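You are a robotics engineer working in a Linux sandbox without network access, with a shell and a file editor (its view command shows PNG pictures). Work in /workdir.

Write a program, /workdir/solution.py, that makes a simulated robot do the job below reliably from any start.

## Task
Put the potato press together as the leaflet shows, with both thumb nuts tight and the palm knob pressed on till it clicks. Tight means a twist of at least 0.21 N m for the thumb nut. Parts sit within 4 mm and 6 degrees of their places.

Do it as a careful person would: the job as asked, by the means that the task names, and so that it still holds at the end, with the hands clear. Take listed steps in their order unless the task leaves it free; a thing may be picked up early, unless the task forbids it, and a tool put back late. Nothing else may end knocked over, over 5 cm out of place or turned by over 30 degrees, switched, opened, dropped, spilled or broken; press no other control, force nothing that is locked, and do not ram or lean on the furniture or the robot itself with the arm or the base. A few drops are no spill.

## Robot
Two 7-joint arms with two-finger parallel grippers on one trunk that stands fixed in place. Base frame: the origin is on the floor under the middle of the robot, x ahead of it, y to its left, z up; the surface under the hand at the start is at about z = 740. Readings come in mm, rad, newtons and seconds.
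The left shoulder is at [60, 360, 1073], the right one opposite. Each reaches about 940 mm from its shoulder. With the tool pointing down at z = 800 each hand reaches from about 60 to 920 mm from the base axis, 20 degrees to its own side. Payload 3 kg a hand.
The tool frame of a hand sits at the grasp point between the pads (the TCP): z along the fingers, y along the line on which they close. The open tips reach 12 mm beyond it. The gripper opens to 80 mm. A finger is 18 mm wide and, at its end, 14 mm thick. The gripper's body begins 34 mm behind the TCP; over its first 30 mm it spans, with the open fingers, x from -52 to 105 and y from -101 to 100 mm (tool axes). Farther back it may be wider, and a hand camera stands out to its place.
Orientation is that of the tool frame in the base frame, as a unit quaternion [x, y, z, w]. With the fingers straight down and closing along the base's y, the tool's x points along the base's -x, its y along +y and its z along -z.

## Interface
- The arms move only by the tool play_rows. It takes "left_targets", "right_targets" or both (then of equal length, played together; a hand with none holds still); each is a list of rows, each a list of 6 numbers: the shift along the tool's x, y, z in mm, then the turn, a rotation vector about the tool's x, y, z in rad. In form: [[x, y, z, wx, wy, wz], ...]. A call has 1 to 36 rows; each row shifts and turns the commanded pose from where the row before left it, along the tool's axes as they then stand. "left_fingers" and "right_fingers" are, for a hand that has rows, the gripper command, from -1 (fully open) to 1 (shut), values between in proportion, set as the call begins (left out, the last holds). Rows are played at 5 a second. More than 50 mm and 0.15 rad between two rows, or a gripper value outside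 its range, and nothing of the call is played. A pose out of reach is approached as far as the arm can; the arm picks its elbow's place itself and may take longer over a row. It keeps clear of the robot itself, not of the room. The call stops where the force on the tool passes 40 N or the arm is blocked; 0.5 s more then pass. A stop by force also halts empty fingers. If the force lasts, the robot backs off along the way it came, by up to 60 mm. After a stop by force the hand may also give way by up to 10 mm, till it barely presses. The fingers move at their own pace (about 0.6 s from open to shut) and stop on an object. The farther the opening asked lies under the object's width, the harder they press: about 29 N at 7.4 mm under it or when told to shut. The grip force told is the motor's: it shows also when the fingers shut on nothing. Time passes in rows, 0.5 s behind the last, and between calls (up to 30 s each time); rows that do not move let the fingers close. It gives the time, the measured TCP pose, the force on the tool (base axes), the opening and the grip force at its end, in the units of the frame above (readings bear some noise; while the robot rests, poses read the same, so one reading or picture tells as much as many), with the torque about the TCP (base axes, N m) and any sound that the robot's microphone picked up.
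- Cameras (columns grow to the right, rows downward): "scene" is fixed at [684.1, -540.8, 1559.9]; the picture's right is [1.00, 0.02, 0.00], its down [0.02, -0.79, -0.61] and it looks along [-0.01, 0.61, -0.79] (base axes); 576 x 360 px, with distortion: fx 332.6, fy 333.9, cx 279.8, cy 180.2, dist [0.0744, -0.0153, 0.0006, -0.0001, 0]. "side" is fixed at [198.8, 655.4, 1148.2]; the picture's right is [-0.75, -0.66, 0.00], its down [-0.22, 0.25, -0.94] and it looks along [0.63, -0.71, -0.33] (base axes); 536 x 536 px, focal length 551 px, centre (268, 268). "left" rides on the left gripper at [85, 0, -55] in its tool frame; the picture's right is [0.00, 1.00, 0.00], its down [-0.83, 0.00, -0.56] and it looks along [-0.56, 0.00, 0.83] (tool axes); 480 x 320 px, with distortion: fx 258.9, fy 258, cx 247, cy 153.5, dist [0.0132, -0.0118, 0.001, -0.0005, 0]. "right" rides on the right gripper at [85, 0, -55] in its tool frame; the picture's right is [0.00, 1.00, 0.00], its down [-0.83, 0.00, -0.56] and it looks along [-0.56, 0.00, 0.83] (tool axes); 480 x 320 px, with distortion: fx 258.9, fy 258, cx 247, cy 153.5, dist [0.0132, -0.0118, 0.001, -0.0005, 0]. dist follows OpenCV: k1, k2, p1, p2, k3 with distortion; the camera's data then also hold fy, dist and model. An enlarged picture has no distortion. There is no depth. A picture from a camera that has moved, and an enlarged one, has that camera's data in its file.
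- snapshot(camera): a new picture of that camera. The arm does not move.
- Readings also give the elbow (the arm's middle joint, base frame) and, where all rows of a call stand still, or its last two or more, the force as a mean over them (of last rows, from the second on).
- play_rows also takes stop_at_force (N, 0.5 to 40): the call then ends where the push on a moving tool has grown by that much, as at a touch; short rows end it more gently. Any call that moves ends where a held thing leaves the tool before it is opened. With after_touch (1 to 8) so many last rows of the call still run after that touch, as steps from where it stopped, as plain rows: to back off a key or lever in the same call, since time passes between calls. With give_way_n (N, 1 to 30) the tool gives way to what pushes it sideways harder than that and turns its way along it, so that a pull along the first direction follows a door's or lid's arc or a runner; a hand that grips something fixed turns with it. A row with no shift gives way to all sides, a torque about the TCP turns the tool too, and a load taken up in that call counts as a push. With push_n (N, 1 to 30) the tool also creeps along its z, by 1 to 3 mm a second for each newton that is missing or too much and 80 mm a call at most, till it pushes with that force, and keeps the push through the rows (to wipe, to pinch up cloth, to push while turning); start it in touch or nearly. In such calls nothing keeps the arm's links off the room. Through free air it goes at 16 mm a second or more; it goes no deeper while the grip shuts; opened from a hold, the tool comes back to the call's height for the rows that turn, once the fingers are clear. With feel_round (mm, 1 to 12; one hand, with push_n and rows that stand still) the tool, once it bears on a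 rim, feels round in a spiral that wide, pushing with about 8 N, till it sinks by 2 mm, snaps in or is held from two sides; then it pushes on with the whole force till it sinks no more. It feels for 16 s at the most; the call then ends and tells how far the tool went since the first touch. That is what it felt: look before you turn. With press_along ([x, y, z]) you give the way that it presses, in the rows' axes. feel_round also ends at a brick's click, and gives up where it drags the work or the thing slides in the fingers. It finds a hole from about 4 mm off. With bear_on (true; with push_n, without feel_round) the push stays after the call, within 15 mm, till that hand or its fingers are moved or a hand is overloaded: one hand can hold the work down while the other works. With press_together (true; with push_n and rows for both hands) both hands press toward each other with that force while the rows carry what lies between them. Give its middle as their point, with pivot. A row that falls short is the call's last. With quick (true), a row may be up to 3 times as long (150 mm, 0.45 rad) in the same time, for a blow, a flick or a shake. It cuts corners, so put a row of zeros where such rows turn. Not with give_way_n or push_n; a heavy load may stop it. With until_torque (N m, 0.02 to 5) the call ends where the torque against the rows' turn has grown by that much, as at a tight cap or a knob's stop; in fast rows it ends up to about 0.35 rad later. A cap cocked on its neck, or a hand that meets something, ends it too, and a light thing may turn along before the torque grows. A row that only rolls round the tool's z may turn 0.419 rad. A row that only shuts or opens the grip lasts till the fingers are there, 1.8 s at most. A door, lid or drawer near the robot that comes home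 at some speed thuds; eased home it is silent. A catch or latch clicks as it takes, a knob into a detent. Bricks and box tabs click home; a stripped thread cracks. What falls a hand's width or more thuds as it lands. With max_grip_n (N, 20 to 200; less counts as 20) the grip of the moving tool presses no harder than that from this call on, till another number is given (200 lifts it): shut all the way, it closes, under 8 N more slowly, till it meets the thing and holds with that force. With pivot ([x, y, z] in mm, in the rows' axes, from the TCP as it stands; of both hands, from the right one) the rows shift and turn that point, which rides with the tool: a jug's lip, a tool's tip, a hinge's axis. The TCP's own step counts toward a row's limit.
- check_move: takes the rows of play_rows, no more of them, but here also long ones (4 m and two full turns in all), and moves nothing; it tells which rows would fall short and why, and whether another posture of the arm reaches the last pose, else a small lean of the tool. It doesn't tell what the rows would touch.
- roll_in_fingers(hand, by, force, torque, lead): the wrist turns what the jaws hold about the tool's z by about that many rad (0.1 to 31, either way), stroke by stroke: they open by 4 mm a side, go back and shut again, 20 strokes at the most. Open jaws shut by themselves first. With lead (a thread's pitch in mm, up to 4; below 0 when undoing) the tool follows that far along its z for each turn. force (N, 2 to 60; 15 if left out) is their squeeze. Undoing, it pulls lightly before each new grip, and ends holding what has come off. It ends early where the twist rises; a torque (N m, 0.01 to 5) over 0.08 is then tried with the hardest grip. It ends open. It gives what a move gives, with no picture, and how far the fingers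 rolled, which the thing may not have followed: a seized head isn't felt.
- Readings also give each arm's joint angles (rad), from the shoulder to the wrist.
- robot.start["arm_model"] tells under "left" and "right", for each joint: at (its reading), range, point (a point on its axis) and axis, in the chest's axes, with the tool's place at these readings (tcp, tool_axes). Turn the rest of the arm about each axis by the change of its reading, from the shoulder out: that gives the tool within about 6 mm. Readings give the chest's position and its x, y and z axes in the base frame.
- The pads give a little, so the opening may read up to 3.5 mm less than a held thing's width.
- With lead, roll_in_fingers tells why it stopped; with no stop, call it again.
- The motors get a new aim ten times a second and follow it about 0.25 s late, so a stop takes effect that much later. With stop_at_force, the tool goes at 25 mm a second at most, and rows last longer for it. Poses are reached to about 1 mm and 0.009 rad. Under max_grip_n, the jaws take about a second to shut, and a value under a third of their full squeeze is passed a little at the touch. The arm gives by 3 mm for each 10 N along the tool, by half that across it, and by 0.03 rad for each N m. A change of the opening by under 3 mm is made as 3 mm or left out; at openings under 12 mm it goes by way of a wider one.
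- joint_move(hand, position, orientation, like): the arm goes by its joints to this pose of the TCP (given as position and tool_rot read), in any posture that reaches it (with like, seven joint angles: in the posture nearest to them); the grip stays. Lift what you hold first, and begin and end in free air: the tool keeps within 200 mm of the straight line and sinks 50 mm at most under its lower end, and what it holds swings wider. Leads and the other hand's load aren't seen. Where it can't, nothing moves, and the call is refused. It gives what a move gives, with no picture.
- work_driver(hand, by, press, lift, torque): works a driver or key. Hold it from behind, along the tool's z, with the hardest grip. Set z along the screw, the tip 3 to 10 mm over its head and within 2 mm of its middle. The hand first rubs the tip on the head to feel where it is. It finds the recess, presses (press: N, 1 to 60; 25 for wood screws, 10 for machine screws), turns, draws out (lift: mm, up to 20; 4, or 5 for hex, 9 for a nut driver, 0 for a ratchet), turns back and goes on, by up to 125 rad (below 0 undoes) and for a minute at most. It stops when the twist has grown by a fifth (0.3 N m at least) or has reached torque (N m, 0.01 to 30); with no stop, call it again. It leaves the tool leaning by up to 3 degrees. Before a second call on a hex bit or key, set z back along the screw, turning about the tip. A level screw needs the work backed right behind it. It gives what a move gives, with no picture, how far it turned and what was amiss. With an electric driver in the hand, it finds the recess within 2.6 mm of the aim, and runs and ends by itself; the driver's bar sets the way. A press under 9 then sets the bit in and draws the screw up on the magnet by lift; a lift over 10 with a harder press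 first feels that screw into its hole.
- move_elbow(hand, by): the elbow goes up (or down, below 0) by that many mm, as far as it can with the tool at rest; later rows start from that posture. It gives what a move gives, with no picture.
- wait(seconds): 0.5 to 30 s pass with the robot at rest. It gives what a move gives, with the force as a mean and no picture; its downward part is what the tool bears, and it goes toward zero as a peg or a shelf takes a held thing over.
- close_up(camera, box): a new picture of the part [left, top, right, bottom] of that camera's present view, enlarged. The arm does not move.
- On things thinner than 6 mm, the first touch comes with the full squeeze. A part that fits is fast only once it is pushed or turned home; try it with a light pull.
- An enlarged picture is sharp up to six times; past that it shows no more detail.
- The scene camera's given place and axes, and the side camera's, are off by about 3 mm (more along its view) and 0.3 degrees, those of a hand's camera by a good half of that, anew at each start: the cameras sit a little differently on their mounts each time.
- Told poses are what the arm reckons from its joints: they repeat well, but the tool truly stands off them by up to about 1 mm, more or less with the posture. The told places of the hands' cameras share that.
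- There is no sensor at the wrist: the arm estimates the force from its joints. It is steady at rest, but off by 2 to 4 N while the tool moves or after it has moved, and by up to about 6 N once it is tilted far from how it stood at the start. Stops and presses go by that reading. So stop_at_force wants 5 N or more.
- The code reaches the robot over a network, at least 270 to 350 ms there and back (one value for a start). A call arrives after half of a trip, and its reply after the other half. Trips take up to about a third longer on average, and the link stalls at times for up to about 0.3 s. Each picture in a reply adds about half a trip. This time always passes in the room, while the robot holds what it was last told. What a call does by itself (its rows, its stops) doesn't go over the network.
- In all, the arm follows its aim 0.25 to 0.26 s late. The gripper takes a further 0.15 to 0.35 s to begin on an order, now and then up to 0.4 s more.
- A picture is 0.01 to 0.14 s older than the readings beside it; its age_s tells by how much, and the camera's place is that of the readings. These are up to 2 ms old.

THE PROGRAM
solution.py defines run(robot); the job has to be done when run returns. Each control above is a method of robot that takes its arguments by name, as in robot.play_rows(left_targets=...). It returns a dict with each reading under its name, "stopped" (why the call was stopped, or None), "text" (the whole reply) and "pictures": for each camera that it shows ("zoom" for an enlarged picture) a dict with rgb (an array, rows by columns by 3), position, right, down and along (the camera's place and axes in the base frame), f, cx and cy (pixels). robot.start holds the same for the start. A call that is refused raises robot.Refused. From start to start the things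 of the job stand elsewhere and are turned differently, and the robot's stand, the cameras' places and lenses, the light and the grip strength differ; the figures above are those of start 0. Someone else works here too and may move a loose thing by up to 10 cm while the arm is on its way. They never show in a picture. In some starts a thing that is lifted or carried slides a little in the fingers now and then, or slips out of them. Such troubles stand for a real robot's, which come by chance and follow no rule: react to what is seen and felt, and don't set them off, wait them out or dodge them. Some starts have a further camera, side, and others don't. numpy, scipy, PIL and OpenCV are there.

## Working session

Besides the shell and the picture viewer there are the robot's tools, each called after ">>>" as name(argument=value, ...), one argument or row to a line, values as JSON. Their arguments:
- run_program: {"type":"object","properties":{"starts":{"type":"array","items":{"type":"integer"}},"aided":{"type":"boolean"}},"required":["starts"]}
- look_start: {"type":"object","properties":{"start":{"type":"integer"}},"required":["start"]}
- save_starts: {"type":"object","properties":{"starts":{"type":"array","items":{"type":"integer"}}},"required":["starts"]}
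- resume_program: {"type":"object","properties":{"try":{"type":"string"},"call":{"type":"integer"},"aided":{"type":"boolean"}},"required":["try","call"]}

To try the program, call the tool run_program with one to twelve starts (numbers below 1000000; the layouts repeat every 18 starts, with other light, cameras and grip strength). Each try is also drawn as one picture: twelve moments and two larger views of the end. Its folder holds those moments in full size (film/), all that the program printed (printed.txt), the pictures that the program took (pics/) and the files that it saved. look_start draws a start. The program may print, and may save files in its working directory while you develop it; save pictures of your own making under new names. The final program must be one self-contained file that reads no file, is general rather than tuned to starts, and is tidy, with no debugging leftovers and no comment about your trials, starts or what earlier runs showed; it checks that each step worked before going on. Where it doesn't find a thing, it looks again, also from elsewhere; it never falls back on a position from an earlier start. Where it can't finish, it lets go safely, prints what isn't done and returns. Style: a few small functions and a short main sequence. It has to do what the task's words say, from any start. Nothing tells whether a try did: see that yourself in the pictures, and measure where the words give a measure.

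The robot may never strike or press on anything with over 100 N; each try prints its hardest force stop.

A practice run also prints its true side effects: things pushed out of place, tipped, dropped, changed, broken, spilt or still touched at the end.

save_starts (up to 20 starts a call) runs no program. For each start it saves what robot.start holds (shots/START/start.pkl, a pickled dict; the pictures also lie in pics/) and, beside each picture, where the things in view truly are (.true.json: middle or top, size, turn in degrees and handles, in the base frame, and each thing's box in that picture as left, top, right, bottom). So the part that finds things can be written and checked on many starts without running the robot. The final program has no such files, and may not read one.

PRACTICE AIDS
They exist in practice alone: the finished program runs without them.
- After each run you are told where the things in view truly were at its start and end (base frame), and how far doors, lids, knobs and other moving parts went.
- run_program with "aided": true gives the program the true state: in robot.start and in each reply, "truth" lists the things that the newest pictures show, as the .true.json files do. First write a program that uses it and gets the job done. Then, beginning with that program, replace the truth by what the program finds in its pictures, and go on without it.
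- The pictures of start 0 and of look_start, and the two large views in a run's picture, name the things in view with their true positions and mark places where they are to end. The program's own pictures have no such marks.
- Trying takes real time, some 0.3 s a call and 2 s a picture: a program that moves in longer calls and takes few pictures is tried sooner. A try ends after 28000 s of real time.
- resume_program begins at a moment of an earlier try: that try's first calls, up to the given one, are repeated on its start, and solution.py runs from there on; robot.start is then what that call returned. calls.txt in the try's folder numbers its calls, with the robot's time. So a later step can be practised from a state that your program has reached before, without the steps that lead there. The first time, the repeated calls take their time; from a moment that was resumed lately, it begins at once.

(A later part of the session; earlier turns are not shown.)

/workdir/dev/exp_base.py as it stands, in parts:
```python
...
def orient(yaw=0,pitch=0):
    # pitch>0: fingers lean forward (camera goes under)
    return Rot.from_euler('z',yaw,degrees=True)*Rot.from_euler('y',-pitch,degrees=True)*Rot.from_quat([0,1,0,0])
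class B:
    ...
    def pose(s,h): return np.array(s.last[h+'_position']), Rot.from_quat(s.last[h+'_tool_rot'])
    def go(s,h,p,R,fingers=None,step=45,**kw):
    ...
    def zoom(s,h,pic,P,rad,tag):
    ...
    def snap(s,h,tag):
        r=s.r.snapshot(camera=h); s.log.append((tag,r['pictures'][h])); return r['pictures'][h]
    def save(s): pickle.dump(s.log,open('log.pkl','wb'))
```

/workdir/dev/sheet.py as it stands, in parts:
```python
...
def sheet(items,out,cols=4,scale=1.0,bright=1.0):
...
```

View /workdir/pics/a.png

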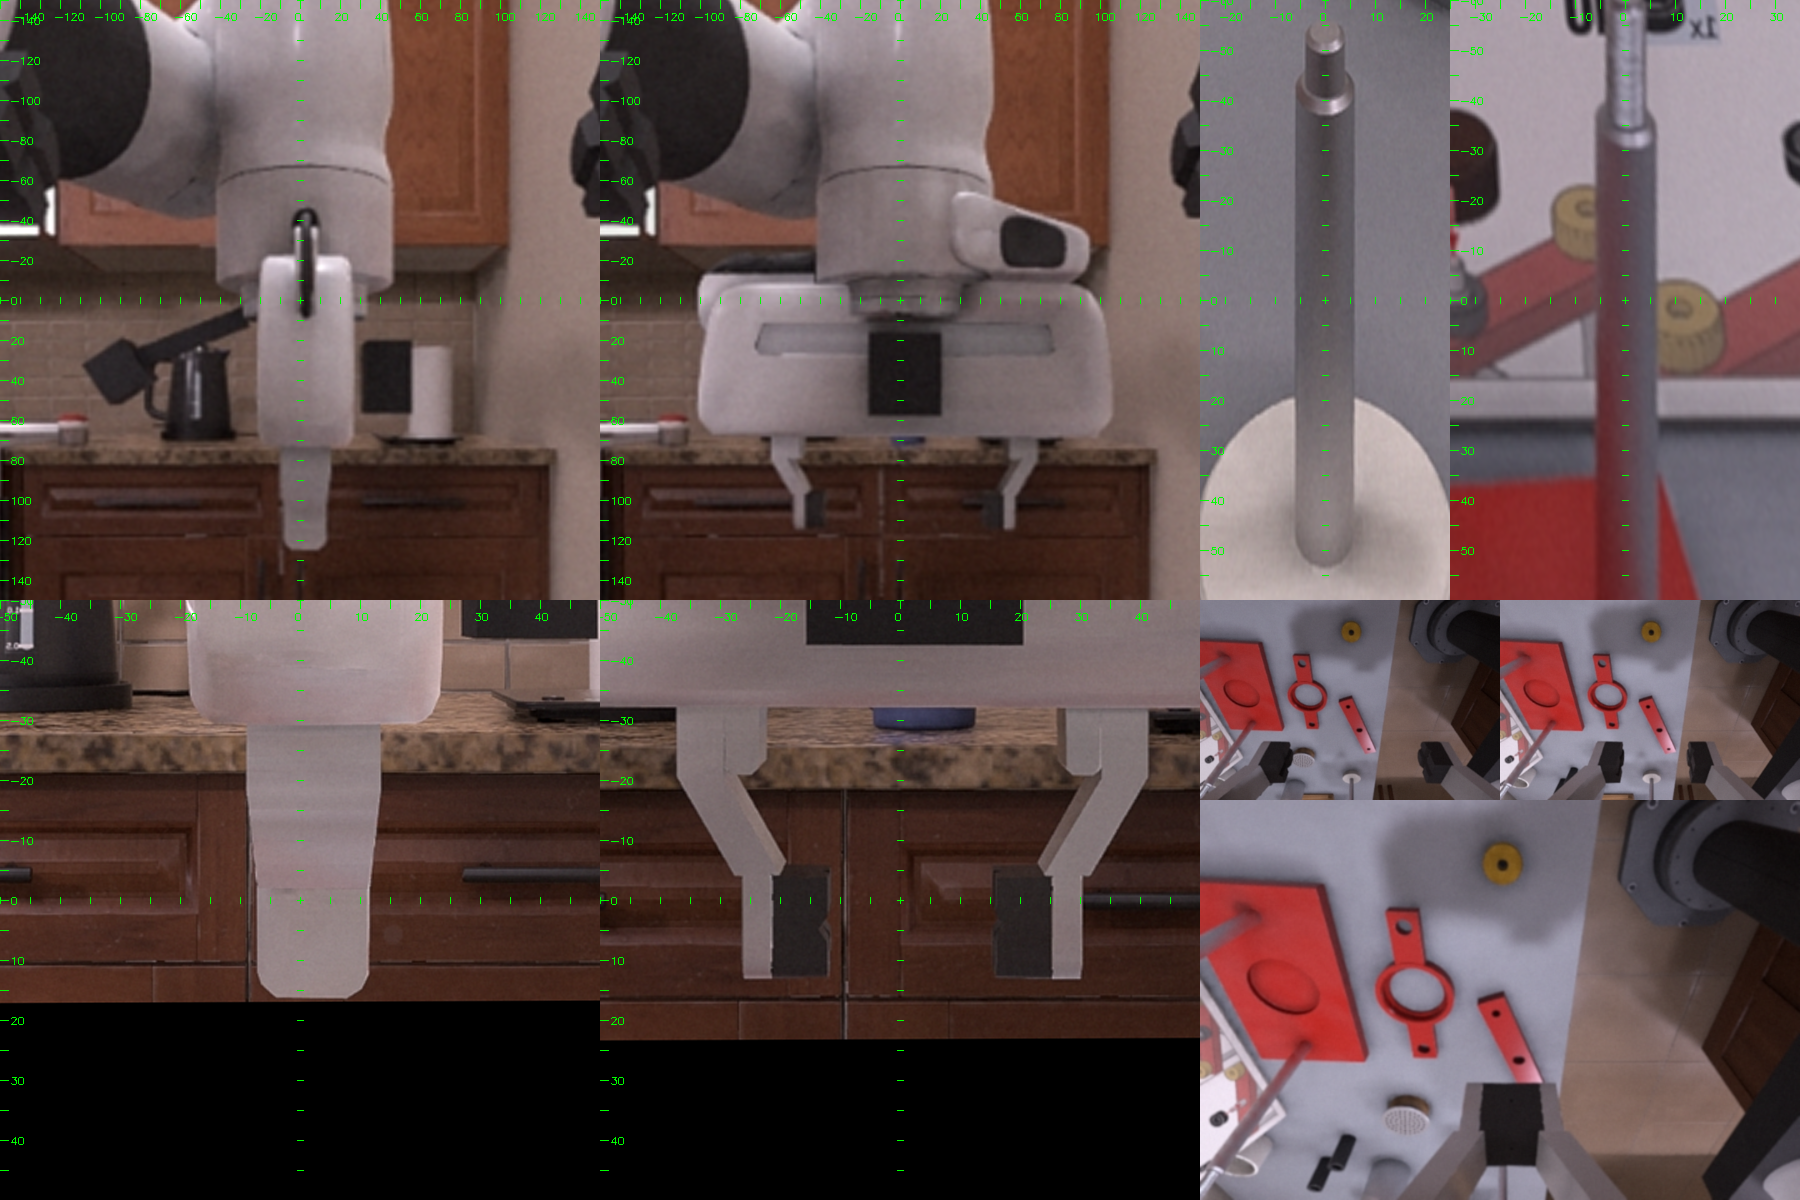

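```bash
cd /workdir; cat dev/exp_base.py > solution.py; cat >> solution.py <<'E'
def run(robot):
    b=B(robot)
    def rel(h,pic):
        p,R=b.pose(h); M=R.inv().as_matrix()@np.c_[pic['right'],pic['down'],pic['along']]
        print('   rel',np.round(R.inv().apply(pic['position']-p),2),np.round(M[:,2],4),np.round(M[:,0],4))
    b.go('left',[500,350,1050],orient())
    for h in('right','left'):
        for yaw,z in((-70,960),(0,960),(70,960),(0,1040)):
            b.go(h,[740,-17,z],orient(yaw))
            pic=b.snap(h,f'{h}{yaw}_{z}'); rel(h,pic)
            b.zoom(h,pic,[756,-17,752],85,f'z{h}{yaw}_{z}')
        if h=='right':
            b.go(h,[745,-87,935],orient(0)); pic=b.snap(h,'near')
            b.zoom(h,pic,[752.5,-87,895],20,'post1')
            b.go(h,[745,-87,935],orient(-60)); pic=b.snap(h,'near2')
            b.zoom(h,pic,[752.5,-87,895],20,'post2')
            for d in ([0]*3,[0]*3,[.3,0,0],[.3,0,0],[.3,0,0],[.3,0,0],[-.3,0,0],[-.3,0,0],[0,.3,0],[0,.3,0],[0,.3,0],[0,0,-.3],[0,0,-.3],[0,0,-3],[0,0,3],[0,0,-10],[0,0,10]):
                p0,R0=b.pose(h)
                b.last=robot.play_rows(right_targets=[list(d)+[0,0,0]])
                p,R=b.pose(h); print(d,np.round(R0.inv().apply(p-p0),2),np.round((R0.inv()*R).as_rotvec(),3),p,b.last['right_wrist_force'])
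            b.go(h,[740,-87,1040],orient(0)); b.go(h,[500,-350,1050],orient())
    r=robot.check_move(left_targets=[[-200,250,0,0,0,0],[0,0,200,0,0,0]]); print(r)
    r=robot.check_move(left_targets=[[0,0,0,0,0,3.1]]); print(r)
    r=robot.check_move(left_targets=[[0,0,0,0,0,-3.1]]); print(r)
    b.save()
E
```

```text
(no output)
```

>>> run_program(
  starts=[0],
)

```text
start 0: the program ran to its end; ended at 60 s after 53 calls; force stops 0; side effects: none; picture: runs/005_start0/film.png
truly, at the start (base frame, mm): press base middle [756.0, -17.0, 825.0], turned -93.0 degrees; mash cup middle [918.0, 255.0, 759.0], turned 116.0 degrees; spacer sleeve middle [826.0, 310.0, 761.0], turned -58.0 degrees; spacer sleeve middle [778.0, 252.0, 761.0], turned -17.0 degrees; hopper cradle middle [640.0, -5.0, 746.0], turned -92.0 degrees; ricing disc middle [679.0, 181.0, 761.0], turned -100.0 degrees; hopper tube middle [733.0, 336.0, 770.0], turned 166.0 degrees; press plunger middle [558.0, 280.0, 797.0], turned -27.0 degrees; bridge bar middle [539.0, 81.0, 746.0], turned -70.0 degrees; buffer ring middle [764.0, -191.0, 744.0], turned 172.0 degrees; thumb nut middle [555.0, -126.0, 747.0], turned 96.0 degrees; thumb nut middle [589.0, -262.0, 747.0], turned 53.0 degrees; palm knob middle [683.0, -296.0, 752.0], turned -140.0 degrees; rack rod middle [695.0, 413.0, 762.0], turned 0.0 degrees; rack rod middle [695.0, 446.0, 762.0], turned 0.0 degrees; disc rest middle [679.0, 181.0, 750.0], turned -100.0 degrees
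truly, at the end (base frame, mm): press base middle [756.0, -17.0, 825.0], turned -93.0 degrees; mash cup middle [918.0, 255.0, 759.0], turned 116.0 degrees; spacer sleeve middle [826.0, 310.0, 761.0], turned -58.0 degrees; spacer sleeve middle [778.0, 252.0, 761.0], turned -17.0 degrees; hopper cradle middle [640.0, -5.0, 746.0], turned -92.0 degrees; ricing disc middle [679.0, 181.0, 761.0], turned -100.0 degrees; hopper tube middle [733.0, 336.0, 770.0], turned 166.0 degrees; press plunger middle [558.0, 280.0, 797.0], turned -27.0 degrees; bridge bar middle [539.0, 81.0, 746.0], turned -70.0 degrees; buffer ring middle [764.0, -191.0, 744.0], turned 172.0 degrees; thumb nut middle [555.0, -126.0, 747.0], turned 96.0 degrees; thumb nut middle [589.0, -262.0, 747.0], turned 53.0 degrees; palm knob middle [683.0, -296.0, 752.0], turned -140.0 degrees; press leaflet middle [936.0, -20.0, 873.0], turned -90.0 degrees; disc rest middle [679.0, 181.0, 750.0], turned -100.0 degrees
1, -1.0]
[0, 0.3, 0] [0. 0. 0.] [0. 0. 0.] [745.6 -86.4 934.9] [0.8, 0.1, -1.0]
[0, 0.3, 0] [0. 0. 0.] [0. 0. 0.] [745.6 -86.4 934.9] [0.8, 0.1, -1.0]
[0, 0.3, 0] [0. 0. 0.] [0. 0. 0.] [745.6 -86.4 934.9] [0.8, 0.1, -1.0]
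[0, 0, -0.3] [0. 0. 0.] [0. 0. 0.] [745.6 -86.4 934.9] [0.8, 0.1, -1.0]
[0, 0, -0.3] [0. 0. 0.] [0. 0. 0.] [745.6 -86.4 934.9] [0.9, 0.2, -1.0]
[0, 0, -3] [-0.44  0.79 -3.1 ] [0. 0. 0.] [746.5 -86.4 938. ] [0.9, -0.1, -1.1]
[0, 0, 3] [ 0.44 -0.79  3.  ] [0. 0. 0.] [745.6 -86.4 935. ] [1.1, -0.6, 0.1]
[0, 0, -10] [ 0.21 -0.09 -9.9 ] [0. 0. 0.] [745.4 -86.3 944.9] [1.2, -0.7, -1.8]
[0, 0, 10] [-0.25  0.18  9.1 ] [0. 0. 0.] [745.7 -86.4 935.8] [1.7, -0.8, -0.2]
go right [ 740.  -87. 1040.] err [ 0.5 -0.1 -0.1] [-0.004 -0.002 -0.002] None [0.8, -0.2, -0.9] 80.0 [] 41.4
go right [ 500. -350. 1050.] err [-1.1  1.   1.1] [-0.002  0.     0.   ] None [0.8, -0.3, -1.3] 80.0 [] 43.9
go left [740. -17. 960.] err [-0.1  0.5  1.5] [-0.003  0.002  0.001] None [-1.0, 0.1, -1.3] 80.0 [] 46.7
   rel [ 84.23  -0.57 -54.21] [-0.563   0.0031  0.8265] [ 9.e-04  1.e+00 -3.e-03]
go left [740. -17. 960.] err [ 0.3  0.3 -0.4] [ 0.006  0.    -0.008] None [0.3, -0.3, -2.3] 80.0 [] 50.3
   rel [ 8.52e+01 -4.00e-02 -5.40e+01] [-0.5627 -0.0029  0.8266] [-4.8e-03  1.0e+00  4.0e-04]
go left [740. -17. 960.] err [-0.2 -0.4 -1. ] [ 0.001 -0.002  0.004] None [0.0, -0.2, -2.7] 80.0 [] 53.9
   rel [ 85.21   0.09 -54.34] [-0.5631 -0.0022  0.8264] [-3.2e-03  1.0e+00  6.0e-04]
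go left [ 740.  -17. 1040.] err [ 0.4  0.9 -0.1] [-0.002  0.008  0.006] None [0.5, 1.1, 0.6] 80.0 [] 57.6
   rel [ 84.93  -0.4  -54.12] [-5.639e-01  6.000e-04  8.258e-01] [2.4e-03 1.0e+00 9.0e-04]
{'stopped': None, 'text': 'left hand would fall short: row 1, 2 (row 1: the arm is stretched; short by 275.0 mm and 0.0 rad; no clear posture reaches the last pose from here)', 'left hand would fall short': 'row 1, 2 (row 1: the arm is stretched; short by 275.0 mm and 0.0 rad; no clear posture reaches the last pose from here)', 'pictures': {}}
{'stopped': None, 'text': 'every row is in reach', 'every row is in reach': '', 'pictures': {}}
{'stopped': None, 'text': 'left hand would fall short: row 1 (row 1: joint 7 at its end (1 is at the shoulder); short by 0.0 mm and 1.274 rad; another posture of the arm reaches the last pose)', 'left hand would fall short': 'row 1 (row 1: joint 7 at its end (1 is at the shoulder); short by 0.0 mm and 1.274 rad; another posture of the arm reaches the last pose)', 'pictures': {}}
```

```bash
cd /workdir; head -c 3500 runs/005_start0/printed.txt
```

```text
go left [ 500.  350. 1050.] err [ 0.6 -0.2  0.3] [ 0.002 -0.004  0.   ] None [0.0, -0.2, -1.7] 80.0 [] 1.3
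go right [740. -17. 960.] err [-0.1 -0.2  1. ] [ 0.008 -0.003  0.001] None [0.2, 0.0, -0.3] 80.0 [] 3.9
   rel [ 85.96  -1.18 -55.15] [-0.5617  0.0049  0.8273] [ 0.0036  1.     -0.0035]
go right [740. -17. 960.] err [-0.2 -0.3 -0.9] [-0.006 -0.002 -0.002] None [0.5, -0.3, -0.9] 80.0 [] 7.5
   rel [ 85.99   0.81 -55.67] [-0.5639 -0.0019  0.8258] [-3.6e-03  1.0e+00 -3.0e-04]
go right [740. -17. 960.] err [ 0.3 -0.2  0.9] [ 0.005 -0.004 -0.004] None [1.1, -0.6, -1.8] 80.0 [] 11.1
   rel [ 85.14   1.53 -55.63] [-0.5622 -0.0035  0.827 ] [-0.0037  1.      0.0015]
go right [ 740.  -17. 1040.] err [-0.3 -0.1 -0.7] [ 0.002 -0.002  0.008] None [1.4, -0.2, -1.7] 80.0 [] 14.7
   rel [ 86.1    0.5  -55.77] [-0.5628  0.0014  0.8266] [2.6e-03 1.0e+00 1.0e-04]
go right [745. -87. 935.] err [-0.6  0.1  0.5] [ 0.004  0.004 -0.006] None [0.5, -0.2, -2.3] 80.0 [] 17.3
go right [745. -87. 935.] err [ 0.9 -0.4  0.1] [-0.003  0.002  0.004] None [1.1, 0.3, -1.0] 80.0 [] 20.6
[0, 0, 0] [-0.04 -0.14  0.2 ] [ 0.     0.    -0.003] [745.8 -87.5 934.9] [1.2, 0.0, -1.1]
[0, 0, 0] [0. 0. 0.] [0. 0. 0.] [745.8 -87.5 934.9] [1.3, 0.0, -1.1]
[0.3, 0, 0] [0. 0. 0.] [0. 0. 0.] [745.8 -87.5 934.9] [1.2, 0.0, -1.0]
[0.3, 0, 0] [ 1.05  0.38 -0.1 ] [0. 0. 0.] [745.6 -86.4 935. ] [0.8, 0.1, -1.1]
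[0.3, 0, 0] [-0.  -0.   0.1] [0. 0. 0.] [745.6 -86.4 934.9] [0.8, 0.1, -1.0]
[0.3, 0, 0] [0. 0. 0.] [0. 0. 0.] [745.6 -86.4 934.9] [0.8, 0.1, -1.0]
[-0.3, 0, 0] [0. 0. 0.] [0. 0. 0.] [745.6 -86.4 934.9] [0.7, 0.0, -1.0]
[-0.3, 0, 0] [0. 0. 0.] [0. 0. 0.] [745.6 -86.4 934.9] [0.8, 0.1, -1.0]
[0, 0.3, 0] [0. 0. 0.] [0. 0. 0.] [745.6 -86.4 934.9] [0.8, 0.1, -1.0]
[0, 0.3, 0] [0. 0. 0.] [0. 0. 0.] [745.6 -86.4 934.9] [0.8, 0.1, -1.0]
[0, 0.3, 0] [0. 0. 0.] [0. 0. 0.] [745.6 -86.4 934.9] [0.8, 0.1, -1.0]
[0, 0, -0.3] [0. 0. 0.] [0. 0. 0.] [745.6 -86.4 934.9] [0.8, 0.1, -1.0]
[0, 0, -0.3] [0. 0. 0.] [0. 0. 0.] [745.6 -86.4 934.9] [0.9, 0.2, -1.0]
[0, 0, -3] [-0.44  0.79 -3.1 ] [0. 0. 0.] [746.5 -86.4 938. ] [0.9, -0.1, -1.1]
[0, 0, 3] [ 0.44 -0.79  3.  ] [0. 0. 0.] [745.6 -86.4 935. ] [1.1, -0.6, 0.1]
[0, 0, -10] [ 0.21 -0.09 -9.9 ] [0. 0. 0.] [745.4 -86.3 944.9] [1.2, -0.7, -1.8]
[0, 0, 10] [-0.25  0.18  9.1 ] [0. 0. 0.] [745.7 -86.4 935.8] [1.7, -0.8, -0.2]
go right [ 740.  -87. 1040.] err [ 0.5 -0.1 -0.1] [-0.004 -0.002 -0.002] None [0.8, -0.2, -0.9] 80.0 [] 41.4
go right [ 500. -350. 1050.] err [-1.1  1.   1.1] [-0.002  0.     0.   ] None [0.8, -0.3, -1.3] 80.0 [] 43.9
go left [740. -17. 960.] err [-0.1  0.5  1.5] [-0.003  0.002  0.001] None [-1.0, 0.1, -1.3] 80.0 [] 46.7
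   rel [ 84.23  -0.57 -54.21] [-0.563   0.0031  0.8265] [ 9.e-04  1.e+00 -3.e-03]
go left [740. -17. 960.] err [ 0.3  0.3 -0.4] [ 0.006  0.    -0.008] None [0.3, -0.3, -2.3] 80.0 [] 50.3
   rel [ 8.52e+01 -4.00e-02 -5.40e+01] [-0.5627 -0.0029  0.8266] [-4.8e-03  1.0e+00  4.0e-04]
go left [740. -17. 960.] err [-0.2 -0.4 -1. ] [ 0.001 -0.002  0.004] None [0.0, -0.2, -2.7] 80.0 [] 53.9
   rel [ 85.21   0.09 -54.34] [-0.5631 -0.0022  0.8264] [-3.2e-03  1.0e+00  6.0e-04]
go left [ 740.  -17. 1040.] err [ 0.4  0.9 -0.1] [-0.002  0.008  0.006] None [0.5, 1.1, 0.6] 80.0 [] 57.6
   rel [ 84.93  -0.4  -54.12] [-5.639e-01  6.000e-04  8.258e-01] [2.4e-03 1.0e+00 9.0e-04]
{'stopped': None, 'text': 'left hand would fall short: row 1, 2 (row 1: the arm is stretched; short by 275.0 mm and 0.0 rad; no clear posture reaches the last
```

```bash
cd /workdir; cat dev/exp_base.py > solution.py; cat >> solution.py <<'E'
def run(robot):
    b=B(robot); h='right'
    b.go('left',[500,350,1050],orient())
    def show(tag):
        p,R=b.pose(h); print(tag,np.round(p-[745,-87,980],1),np.round((orient().inv()*R).as_rotvec()*1000).astype(int),b.last['right_wrist_force'])
    def rows(r,tag=None,**k):
        b.last=robot.play_rows(right_targets=[[float(v) for v in x]+[0]*(6-len(x)) for x in r],**k); show(tag or str(r[0])+'x%d'%len(r))
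    def wait(t=.5): b.last=robot.wait(seconds=t); show('  wait')
    b.go(h,[745,-87,980],orient(0)); show('go')
    for i in range(3): wait()
    wait(3)
    for i in range(3):
        pic=b.snap(h,'a'); p,R=b.pose(h); M=R.inv().as_matrix()@np.c_[pic['right'],pic['down'],pic['along']]
        print('   rel',np.round(R.inv().apply(pic['position']-p),2),np.round(M[:,2],4),np.round(M[:,0],4))
    for i in range(10): rows([[0,.3,0]])
    rows([[0,-3,0]]); wait()
    for k in range(2):
        rows([[0,0,-20]]); wait()
        for i in range(4): rows([[0,0,5]])
        wait()
    rows([[0,0,-20]]); rows([[0,0,1]]*20); wait()
    rows([[0,0,-20]]); rows([[0,0,5]]*4,stop_at_force=8); wait()
    for k in range(3):
        rows([[30,30,-20]]); rows([[-30,-30,0]]); rows([[0,0,5]]*4); wait()
    b.save()
E
```

```text
(no output)
```

>>> run_program(
  starts=[0],
)

```text
start 0: the program ran to its end; ended at 70 s after 53 calls; force stops 0; side effects: none; picture: runs/006_start0/film.png
truly, at the start (base frame, mm): press base middle [756.0, -17.0, 825.0], turned -93.0 degrees; mash cup middle [918.0, 255.0, 759.0], turned 116.0 degrees; spacer sleeve middle [826.0, 310.0, 761.0], turned -58.0 degrees; spacer sleeve middle [778.0, 252.0, 761.0], turned -17.0 degrees; hopper cradle middle [640.0, -5.0, 746.0], turned -92.0 degrees; ricing disc middle [679.0, 181.0, 761.0], turned -100.0 degrees; hopper tube middle [733.0, 336.0, 770.0], turned 166.0 degrees; press plunger middle [558.0, 280.0, 797.0], turned -27.0 degrees; bridge bar middle [539.0, 81.0, 746.0], turned -70.0 degrees; buffer ring middle [764.0, -191.0, 744.0], turned 172.0 degrees; thumb nut middle [555.0, -126.0, 747.0], turned 96.0 degrees; thumb nut middle [589.0, -262.0, 747.0], turned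 53.0 degrees; palm knob middle [683.0, -296.0, 752.0], turned -140.0 degrees; rack rod middle [695.0, 413.0, 762.0], turned 0.0 degrees; rack rod middle [695.0, 446.0, 762.0], turned 0.0 degrees; disc rest middle [679.0, 181.0, 750.0], turned -100.0 degrees
truly, at the end (base frame, mm): press base middle [756.0, -17.0, 825.0], turned -93.0 degrees; mash cup middle [918.0, 255.0, 759.0], turned 116.0 degrees; spacer sleeve middle [826.0, 310.0, 761.0], turned -58.0 degrees; spacer sleeve middle [778.0, 252.0, 761.0], turned -17.0 degrees; hopper cradle middle [640.0, -5.0, 746.0], turned -92.0 degrees; ricing disc middle [679.0, 181.0, 761.0], turned -100.0 degrees; hopper tube middle [733.0, 336.0, 770.0], turned 166.0 degrees; press plunger middle [558.0, 280.0, 797.0], turned -27.0 degrees; bridge bar middle [539.0, 81.0, 746.0], turned -70.0 degrees; buffer ring middle [764.0, -191.0, 744.0], turned 172.0 degrees; thumb nut middle [555.0, -126.0, 747.0], turned 96.0 degrees; thumb nut middle [589.0, -262.0, 747.0], turned 53.0 degrees; palm knob middle [683.0, -296.0, 752.0], turned -140.0 degrees; press leaflet middle [936.0, -20.0, 873.0], turned -90.0 degrees; rack rod middle [695.0, 413.0, 762.0], turned 0.0 degrees; disc rest middle [679.0, 181.0, 750.0], turned -100.0 degrees
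.e-04  1.e+00  2.e-04]
   rel [ 86.    0.5 -55.8] [-5.636e-01 -7.000e-04  8.260e-01] [-8.e-04  1.e+00  2.e-04]
[0, 0.3, 0]x1 [-0.4  0.1  0.7] [0 0 0] [0.7, -0.6, -1.0]
[0, 0.3, 0]x1 [-0.4  0.   0.7] [0 0 0] [0.7, -0.6, -1.0]
[0, 0.3, 0]x1 [-0.4  1.2  0.9] [0 0 0] [0.9, -0.4, -0.9]
[0, 0.3, 0]x1 [-0.2  0.6  0.9] [0 0 0] [0.7, -0.4, -0.9]
[0, 0.3, 0]x1 [-0.2  1.4  0.7] [0 0 0] [0.9, -0.2, -1.0]
[0, 0.3, 0]x1 [-0.2  1.3  0.7] [0 0 0] [0.9, -0.2, -1.0]
[0, 0.3, 0]x1 [-0.2  1.3  0.7] [0 0 0] [0.9, -0.2, -1.1]
[0, 0.3, 0]x1 [-0.1  2.4  0.6] [0 0 0] [1.2, -0.3, -0.9]
[0, 0.3, 0]x1 [-0.1  2.3  0.6] [0 0 0] [1.2, -0.3, -0.9]
[0, 0.3, 0]x1 [-0.1  2.3  0.6] [0 0 0] [1.2, -0.3, -0.9]
[0, -3, 0]x1 [-0.1  0.1  0.8] [0 0 0] [1.2, 0.5, -0.6]
  wait [-0.1 -0.2  0.8] [0 0 0] [1.2, 0.4, -0.5]
[0, 0, -20]x1 [-0.1 -0.2 20.8] [0 0 0] [0.8, 0.4, -1.1]
  wait [-0.1 -0.2 20.9] [0 0 0] [0.6, 0.6, -1.1]
[0, 0, 5]x1 [ 0.  -0.3 15.4] [0 0 0] [0.7, 0.7, -0.8]
[0, 0, 5]x1 [-0.1 -0.2 10.7] [0 0 0] [0.7, 0.4, -1.1]
[0, 0, 5]x1 [0.1 0.  5.7] [0 0 0] [0.3, 0.2, -0.5]
[0, 0, 5]x1 [0.2 0.1 1.2] [0 0 0] [1.0, 0.5, -0.5]
  wait [0.2 0.1 1.3] [0 0 0] [1.0, 0.4, -0.6]
[0, 0, -20]x1 [ 0.2 -0.4 21.4] [0 0 0] [0.8, 0.6, -1.5]
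  wait [ 0.2 -0.4 21.4] [0 0 0] [0.8, 0.6, -1.0]
[0, 0, 5]x1 [ 0.  -0.3 15.5] [0 0 0] [1.8, 0.7, -0.8]
[0, 0, 5]x1 [-0.2 -0.1 10.6] [0 0 0] [1.2, 0.6, -0.6]
[0, 0, 5]x1 [0.  0.  5.4] [0 0 0] [1.2, 0.1, -0.2]
[0, 0, 5]x1 [0.2 0.  0.9] [0 0 0] [2.1, 0.1, 0.2]
  wait [0.2 0.  1. ] [0 0 0] [2.2, 0.2, 0.1]
[0, 0, -20]x1 [-0.1 -0.3 21. ] [0 0 0] [0.4, -0.2, -1.2]
[0, 0, 1]x20 [ 0.2 -0.3  1.3] [0 0 0] [1.1, 0.0, -0.6]
  wait [ 0.2 -0.3  1.4] [0 0 0] [1.0, 0.0, -0.5]
[0, 0, -20]x1 [ 0.2 -0.5 20.5] [0 0 0] [1.2, 0.1, -1.9]
[0, 0, 5]x4 [ 0.4 -0.3  0.9] [0 0 0] [0.2, -0.1, -0.1]
  wait [ 0.3 -0.3  1.1] [0 0 0] [0.4, -0.1, -0.1]
[30, 30, -20]x1 [-30.1  29.7  20.7] [0 0 0] [1.3, -0.3, -1.3]
[-30, -30, 0]x1 [ 0.1  0.  21.2] [-2  0  0] [0.8, 0.8, -0.8]
[0, 0, 5]x4 [ 0.1 -0.7  0.7] [0 0 0] [-0.1, 0.7, -0.3]
  wait [ 0.2 -0.7  0.5] [0 0 0] [-0.1, 0.7, -0.3]
[30, 30, -20]x1 [-30.2  29.9  21.1] [ 0 -2  0] [0.8, 0.7, 0.4]
[-30, -30, 0]x1 [ 0.  -0.1 21.5] [-2  2 -2] [0.8, 0.1, 0.9]
[0, 0, 5]x4 [0.2 0.2 0.7] [0 0 0] [1.5, -0.2, 0.1]
  wait [0.2 0.1 0.6] [0 0 0] [1.5, -0.2, 0.1]
[30, 30, -20]x1 [-29.8  29.1  20.5] [0 0 0] [0.9, 0.0, -0.8]
[-30, -30, 0]x1 [ 0.1 -0.3 20.8] [-2  2  0] [-0.1, 0.0, 0.2]
[0, 0, 5]x4 [-0.7 -0.7  1.1] [0 0 0] [1.7, 0.8, -1.4]
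  wait [-0.7 -0.8  1. ] [0 0 0] [1.7, 0.8, -1.3]
```

```bash
cd /workdir; head -n 22 runs/006_start0/printed.txt
```

```text
go left [ 500.  350. 1050.] err [ 0.3 -0.5 -0.2] [ 0.002 -0.004  0.   ] None [-0.6, 0.4, -1.5] 80.0 [] 1.3
go right [745. -87. 980.] err [0.  0.  0.2] [0.002 0.004 0.   ] None [1.2, -0.9, 0.0] 80.0 [] 3.3
go [0.  0.  0.2] [2 4 0] [1.2, -0.9, 0.0]
  wait [-0.2 -1.   0.8] [0 0 0] [0.9, -0.4, -0.7]
  wait [-0.2 -1.   0.7] [0 0 0] [1.1, -0.4, -0.7]
  wait [-0.2 -1.   0.7] [0 0 0] [1.0, -0.5, -0.8]
  wait [-0.2 -1.   0.7] [0 0 0] [1.0, -0.5, -0.8]
   rel [ 86.    0.5 -55.8] [-5.636e-01 -6.000e-04  8.260e-01] [-8.e-04  1.e+00  2.e-04]
   rel [ 86.    0.5 -55.8] [-5.636e-01 -6.000e-04  8.260e-01] [-8.e-04  1.e+00  2.e-04]
   rel [ 86.    0.5 -55.8] [-5.636e-01 -7.000e-04  8.260e-01] [-8.e-04  1.e+00  2.e-04]
[0, 0.3, 0]x1 [-0.4  0.1  0.7] [0 0 0] [0.7, -0.6, -1.0]
[0, 0.3, 0]x1 [-0.4  0.   0.7] [0 0 0] [0.7, -0.6, -1.0]
[0, 0.3, 0]x1 [-0.4  1.2  0.9] [0 0 0] [0.9, -0.4, -0.9]
[0, 0.3, 0]x1 [-0.2  0.6  0.9] [0 0 0] [0.7, -0.4, -0.9]
[0, 0.3, 0]x1 [-0.2  1.4  0.7] [0 0 0] [0.9, -0.2, -1.0]
[0, 0.3, 0]x1 [-0.2  1.3  0.7] [0 0 0] [0.9, -0.2, -1.0]
[0, 0.3, 0]x1 [-0.2  1.3  0.7] [0 0 0] [0.9, -0.2, -1.1]
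[0, 0.3, 0]x1 [-0.1  2.4  0.6] [0 0 0] [1.2, -0.3, -0.9]
[0, 0.3, 0]x1 [-0.1  2.3  0.6] [0 0 0] [1.2, -0.3, -0.9]
[0, 0.3, 0]x1 [-0.1  2.3  0.6] [0 0 0] [1.2, -0.3, -0.9]
[0, -3, 0]x1 [-0.1  0.1  0.8] [0 0 0] [1.2, 0.5, -0.6]
  wait [-0.1 -0.2  0.8] [0 0 0] [1.2, 0.4, -0.5]
```

```bash
cd /workdir; cat > dev/v0.py <<'E'
import cv2, numpy as np
from scipy.spatial.transform import Rotation
def pose(xyz=(0,0,0), turn=(0,0,0)):
    T=np.eye(4); T[:3,:3]=Rotation.from_rotvec(turn).as_matrix(); T[:3,3]=xyz; return T
def apply(T,P): return np.asarray(P)@T[:3,:3].T+T[:3,3]
inv=np.linalg.inv
def cam_of(p):
    T=np.eye(4); T[:3,:3]=Rotation.from_matrix(np.c_[p['right'],p['down'],p['along']]).as_matrix(); T[:3,3]=p['position']; return T
def pix(p,Q):
    x=Q[...,0]/Q[...,2]; y=Q[...,1]/Q[...,2]
    if 'dist' in p:
        k1,k2,p1,p2,k3=p['dist']; r2=x*x+y*y; g=1+r2*(k1+r2*(k2+r2*k3))
        x,y=x*g+2*p1*x*y+p2*(r2+2*x*x), y*g+p1*(r2+2*y*y)+2*p2*x*y
    return np.stack([p['cx']+p['f']*x,p['cy']+p.get('fy',p['f'])*y],-1)-OFF
OFF=0.5
def circle(r,z,x=0,y=0,n=60,part=None,eye=None):
    a=np.linspace(0,2*np.pi,n,endpoint=False); c,s=np.cos(a),np.sin(a)
    P=np.c_[x+r*c,y+r*s,z+0*a]; T=np.c_[-s,c,0*a]; k=np.ones(n,bool)
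    if part:
        f=((eye[:2]-P[:,:2])*np.c_[c,s]).sum(1)/np.linalg.norm(eye[:2]-P[:,:2],axis=1)
        k=f>0.1 if part=='near' else f<-0.1
    return P,T,k
def line(a,b,n=20):
    a=np.array(a,float); b=np.array(b,float); t=np.linspace(.08,.92,n)[:,None]
    return a+t*(b-a),np.tile((b-a)/np.linalg.norm(b-a),(n,1)),np.ones(n,bool)
def sides(r,z0,z1,eye,x=0,y=0,n=12):
    d=eye[:2]-[x,y]; a=np.arctan2(d[1],d[0]); b=np.arccos(min(1,r/np.linalg.norm(d)))
    L=[line([x+r*np.cos(a+s*b),y+r*np.sin(a+s*b),z0],[x+r*np.cos(a+s*b),y+r*np.sin(a+s*b),z1],n) for s in(1,-1)]
    return tuple(np.concatenate(v) for v in zip(*L))
def match(p,M,P,T,reach):
    if 'g' not in p: p['g']=cv2.GaussianBlur(p['rgb'].astype(np.float32),(0,0),0.8)
    u=pix(p,apply(M,P)); t=pix(p,apply(M,P+.1*T))-u; t/=np.linalg.norm(t,axis=1,keepdims=True); n=np.c_[-t[:,1],t[:,0]]
    s=np.arange(-reach-1,reach+1.01,.5)
    G=(u[:,None,None]+s[None,:,None,None]*n[:,None,None]+np.array([-1.5,0,1.5])[None,None,:,None]*t[:,None,None]).astype(np.float32)
    I=cv2.remap(p['g'],G.reshape(len(u),-1,2),None,cv2.INTER_CUBIC).reshape(len(u),len(s),3,3).mean(2)
    g=np.linalg.norm(I[:,2:]-I[:,:-2],axis=2); s=s[1:-1]
    pk=(g[:,1:-1]>=g[:,:-2])&(g[:,1:-1]>g[:,2:])
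    sc=pk*g[:,1:-1]*np.exp(-.5*(s[1:-1]/(.7*reach))**2); j=sc.argmax(1)+1; i=np.arange(len(u))
    a,b,c=g[i,j-1],g[i,j],g[i,j+1]; d=s[j]+.25*(a-c)/np.minimum(a-2*b+c,-1e-6)
    H,W=p['rgb'].shape[:2]
    w=(sc.max(1)>0)*b**2/(b**2+25)*(u[:,0]>3)&1 if 0 else (sc.max(1)>0)*b**2/(b**2+25)*((u>3)&(u<[W-4,H-4])).all(1)*(apply(M,P)[:,2]>10)
    return u+np.clip(d,-reach,reach)[:,None]*n,n,w
def bundle(model,place,views,x0,sig,sched=(8,5,3,2,2,1.5)):
    names=list(x0); x=np.array([x0[k] for k in names],float); xp=x.copy(); sg=np.array([sig.get(k,2) for k in names],float)
    def geom(x,p):
        d=dict(zip(names,x)); M=place(d,p); P,T,k=(np.concatenate(v) for v in zip(*model(d,inv(M)[:3,3]))); return M,P,T,k
    for reach in sched:
        ms=[]
        for p in views:
            M,P,T,k=geom(x,p); q,n,w=match(p,M,P,T,reach); ms.append((q,n,w*k))
        def res(x):
            out=[]
            for p,(q,n,w) in zip(views,ms):
                M,P,T,k=geom(x,p); out.append(((pix(p,apply(M,P))-q)*n).sum(1))
            return np.concatenate(out)
        W=np.concatenate([m[2] for m in ms]); r=res(x); J=np.array([(res(x+1e-3*s*e)-r)/(1e-3*s) for e,s in zip(np.eye(len(x)),sg)]).T
        dx=np.zeros(len(x))
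        for it in range(6):
            w=W/(1+((r+J@dx)/(.3*reach))**2)
            A=J.T@(J*w[:,None])+np.diag(1/sg**2); dx=-np.linalg.solve(A,J.T@(w*r)+(x-xp)/sg**2)
        x=x+dx
    r=res(x); print('rms',np.sqrt((w*r*r).sum()/w.sum()).round(2),{k:(round(float(v),2),round(float(s),2)) for k,v,s in zip(names,x,np.sqrt(np.diag(inv(A))))})
    out=[]
    for p in views:
        M,P,T,k=geom(x,p); im=cv2.resize(p['rgb'],None,fx=2,fy=2,interpolation=cv2.INTER_CUBIC); im=np.clip(im*1.4,0,255).astype(np.uint8)
        for u in pix(p,apply(M,P))[k]:
            if np.abs(u).max()<1e4: cv2.circle(im,(int(round(u[0]*2+.5)),int(round(u[1]*2+.5))),1,(0,255,0),-1)
        out.append(im)
    return dict(zip(names,x)),out
E
cat > dev/cal0.py <<'E'
import sys,pickle; sys.path.insert(0,'dev')
from v0 import *; from sheet import sheet
L=dict(pickle.load(open('runs/005_start0/log.pkl','rb')))
def base(d,eye):
    a,b,t=d['a'],d['b'],d['t']; E=[]
    C=[(a,b),(-a,b),(-a,-b),(a,-b)]
    for i in range(4):
        p,q=C[i],C[(i+1)%4]; E.append(line([*p,t],[*q,t],30))
    E.append(circle(d['rr'],t))
    for s in(1,-1):
        x=s*d['s']
        E+=[sides(d['pr'],20,140,eye,x),sides(d['tr'],d['sh']+2,167,eye,x),circle(d['tr']-d['ch'],d['top'],x,n=30),circle(d['pr'],d['sh'],x,n=30,part='near')]
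    return E
for h in('right','left'):
    views=[p for k,p in L.items() if h in k]+([L['post1'],L['post2'],L['near'],L['near2']] if h=='right' else [])
    def place(d,p): return inv(cam_of(p)@pose([d['cx'],d['cy'],d['cz']],np.array([d['r1'],d['r2'],d['r3']])/1000))@pose([d['x'],d['y'],d['z']],[0,0,np.radians(d['yaw'])])
    x0=dict(x=756,y=-17,z=740,yaw=-93,cx=0,cy=0,cz=0,r1=0,r2=0,r3=0,a=95,b=55,t=12,rr=31.2,s=70,pr=6,tr=4,sh=146,top=170,ch=.6)
    sig=dict(z=.01,r1=3,r2=3,r3=3,a=.01,b=.01,top=.01,s=.01)
    d,ims=bundle(base,place,views,x0,sig,(8,8,5,4,3,2,2,1.5))
    if h=='right': sheet([('',i) for i in [ims[1],ims[2],ims[8],ims[9]]],'pics/a.png',2,1.8)
E
python3 dev/cal0.py
```

```text
Traceback (most recent call last):
  File "/workdir/dev/cal0.py", line 19, in <module>
    d,ims=bundle(base,place,views,x0,sig,(8,8,5,4,3,2,2,1.5))
          ~~~~~~^^^^^^^^^^^^^^^^^^^^^^^^^^^^^^^^^^^^^^^^^^^^^
  File "/workdir/dev/v0.py", line 50, in bundle
    M,P,T,k=geom(x,p); q,n,w=match(p,M,P,T,reach); ms.append((q,n,w*k))
            ~~~~^^^^^
  File "/workdir/dev/v0.py", line 46, in geom
    d=dict(zip(names,x)); M=place(d,p); P,T,k=(np.concatenate(v) for v in zip(*model(d,inv(M)[:3,3]))); return M,P,T,k
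                                                                               ~~~~~^^^^^^^^^^^^^^^^
  File "/workdir/dev/cal0.py", line 12, in base
    E+=[sides(d['pr'],20,140,eye,x),sides(d['tr'],d['sh']+2,167,eye,x),circle(d['tr']-d['ch'],d['top'],x,n=30),circle(d['pr'],d['sh'],x,n=30,part='near')]
                                                                                                               ~~~~~~^^^^^^^^^^^^^^^^^^^^^^^^^^^^^^^^^^^^
  File "/workdir/dev/v0.py", line 20, in circle
    f=((eye[:2]-P[:,:2])*np.c_[c,s]).sum(1)/np.linalg.norm(eye[:2]-P[:,:2],axis=1)
        ~~~^^^^
TypeError: 'NoneType' object is not subscriptable
```

View /workdir/pics/a.png

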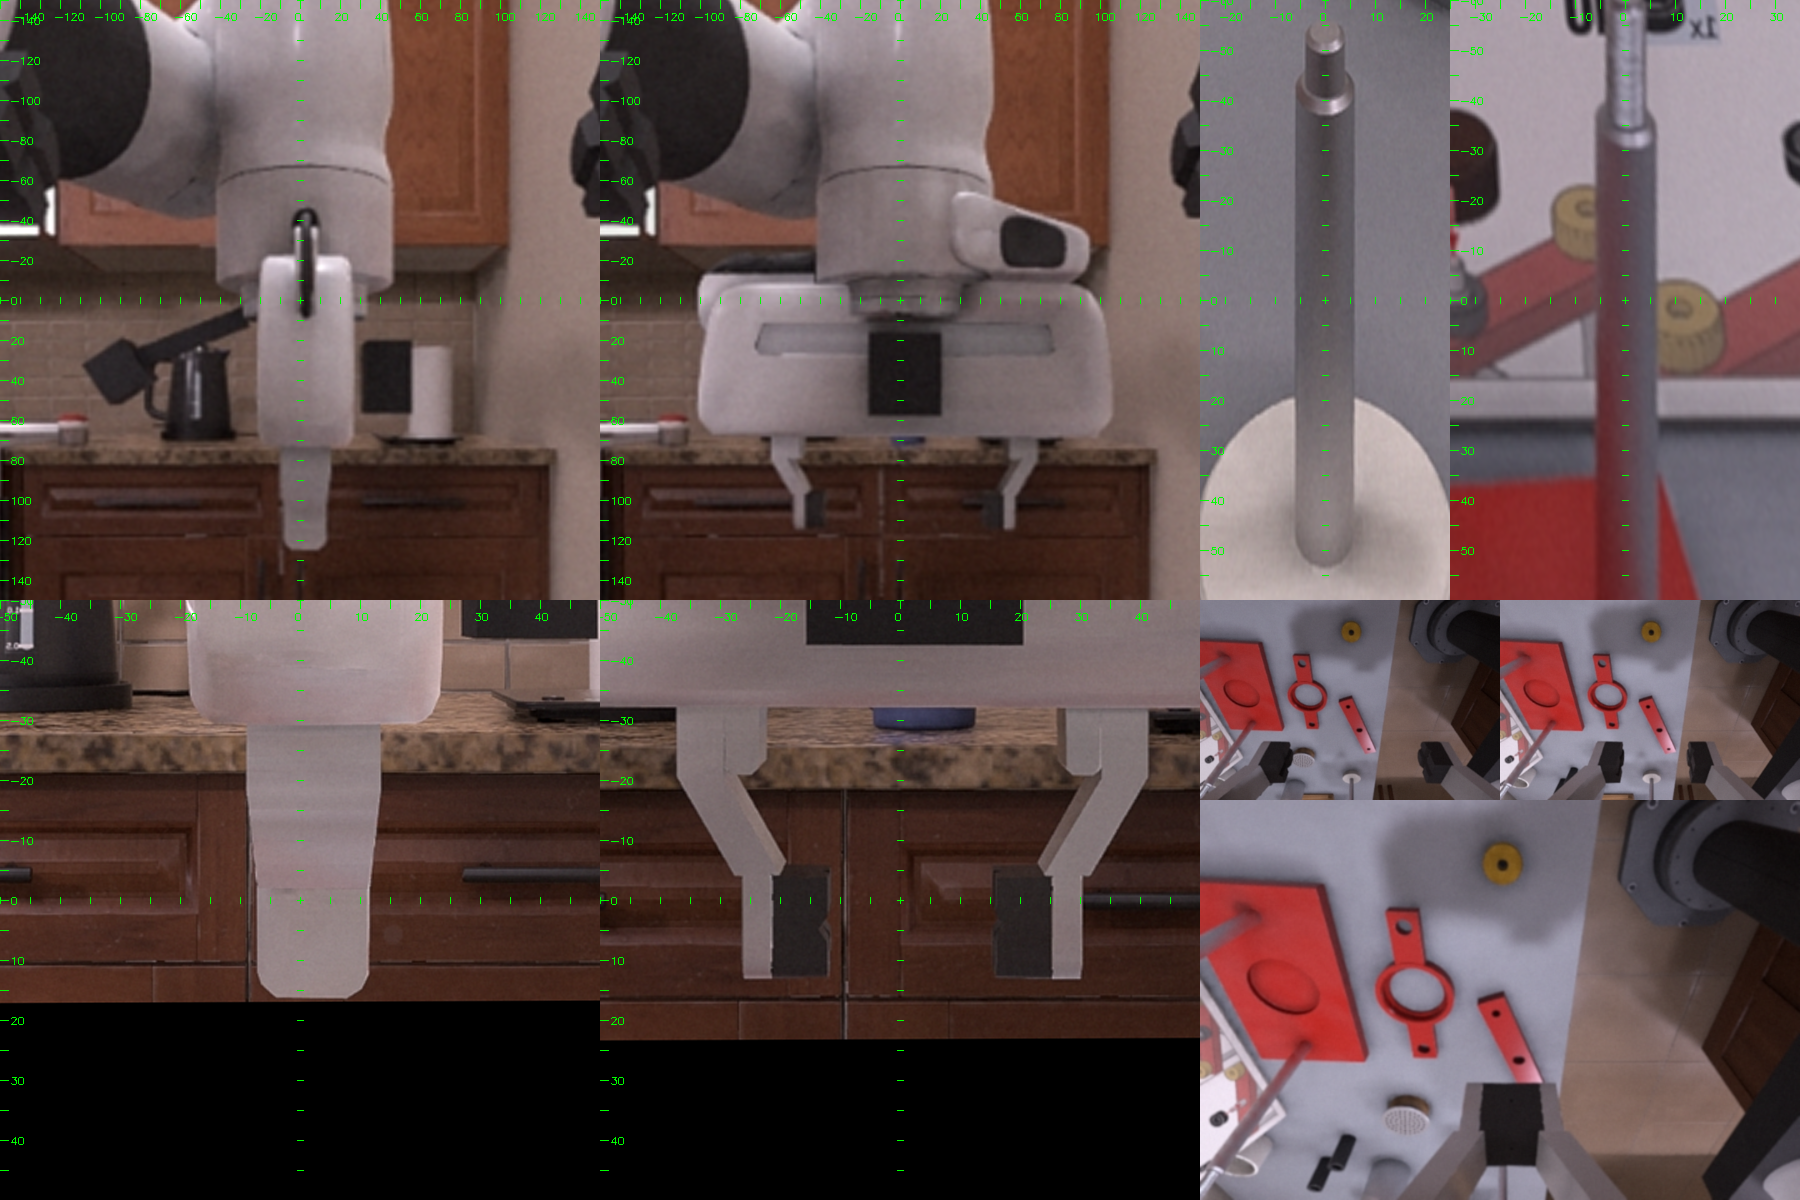

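```bash
cd /workdir; sed -i "s/part='near')/part='near',eye=eye)/; s/'pics\/a.png',2,1.8/'pics\/a.png',2,1.4/" dev/cal0.py; rm pics/a.png; python3 dev/cal0.py
```

```text
rms 0.3 {'x': (755.5, 0.03), 'y': (-16.5, 0.03), 'z': (740.0, 0.01), 'yaw': (-93.2, 0.03), 'cx': (-0.59, 0.05), 'cy': (-0.78, 0.05), 'cz': (3.29, 0.05), 'r1': (-1.5, 0.28), 'r2': (-0.5, 0.33), 'r3': (-1.96, 0.57), 'a': (95.0, 0.01), 'b': (55.0, 0.01), 't': (15.42, 0.11), 'rr': (31.0, 0.03), 's': (70.0, 0.01), 'pr': (6.04, 0.03), 'tr': (3.96, 0.02), 'sh': (144.51, 0.09), 'top': (170.0, 0.01), 'ch': (0.97, 0.03)}
rms 0.28 {'x': (756.4, 0.03), 'y': (-17.19, 0.05), 'z': (740.0, 0.01), 'yaw': (-93.15, 0.17), 'cx': (-2.6, 0.26), 'cy': (1.44, 0.06), 'cz': (-3.86, 0.08), 'r1': (1.46, 0.31), 'r2': (0.74, 1.66), 'r3': (1.3, 2.44), 'a': (95.0, 0.01), 'b': (55.0, 0.01), 't': (15.16, 0.13), 'rr': (31.04, 0.04), 's': (70.0, 0.01), 'pr': (6.02, 0.03), 'tr': (3.97, 0.03), 'sh': (149.01, 0.15), 'top': (170.0, 0.01), 'ch': (0.97, 0.04)}
```

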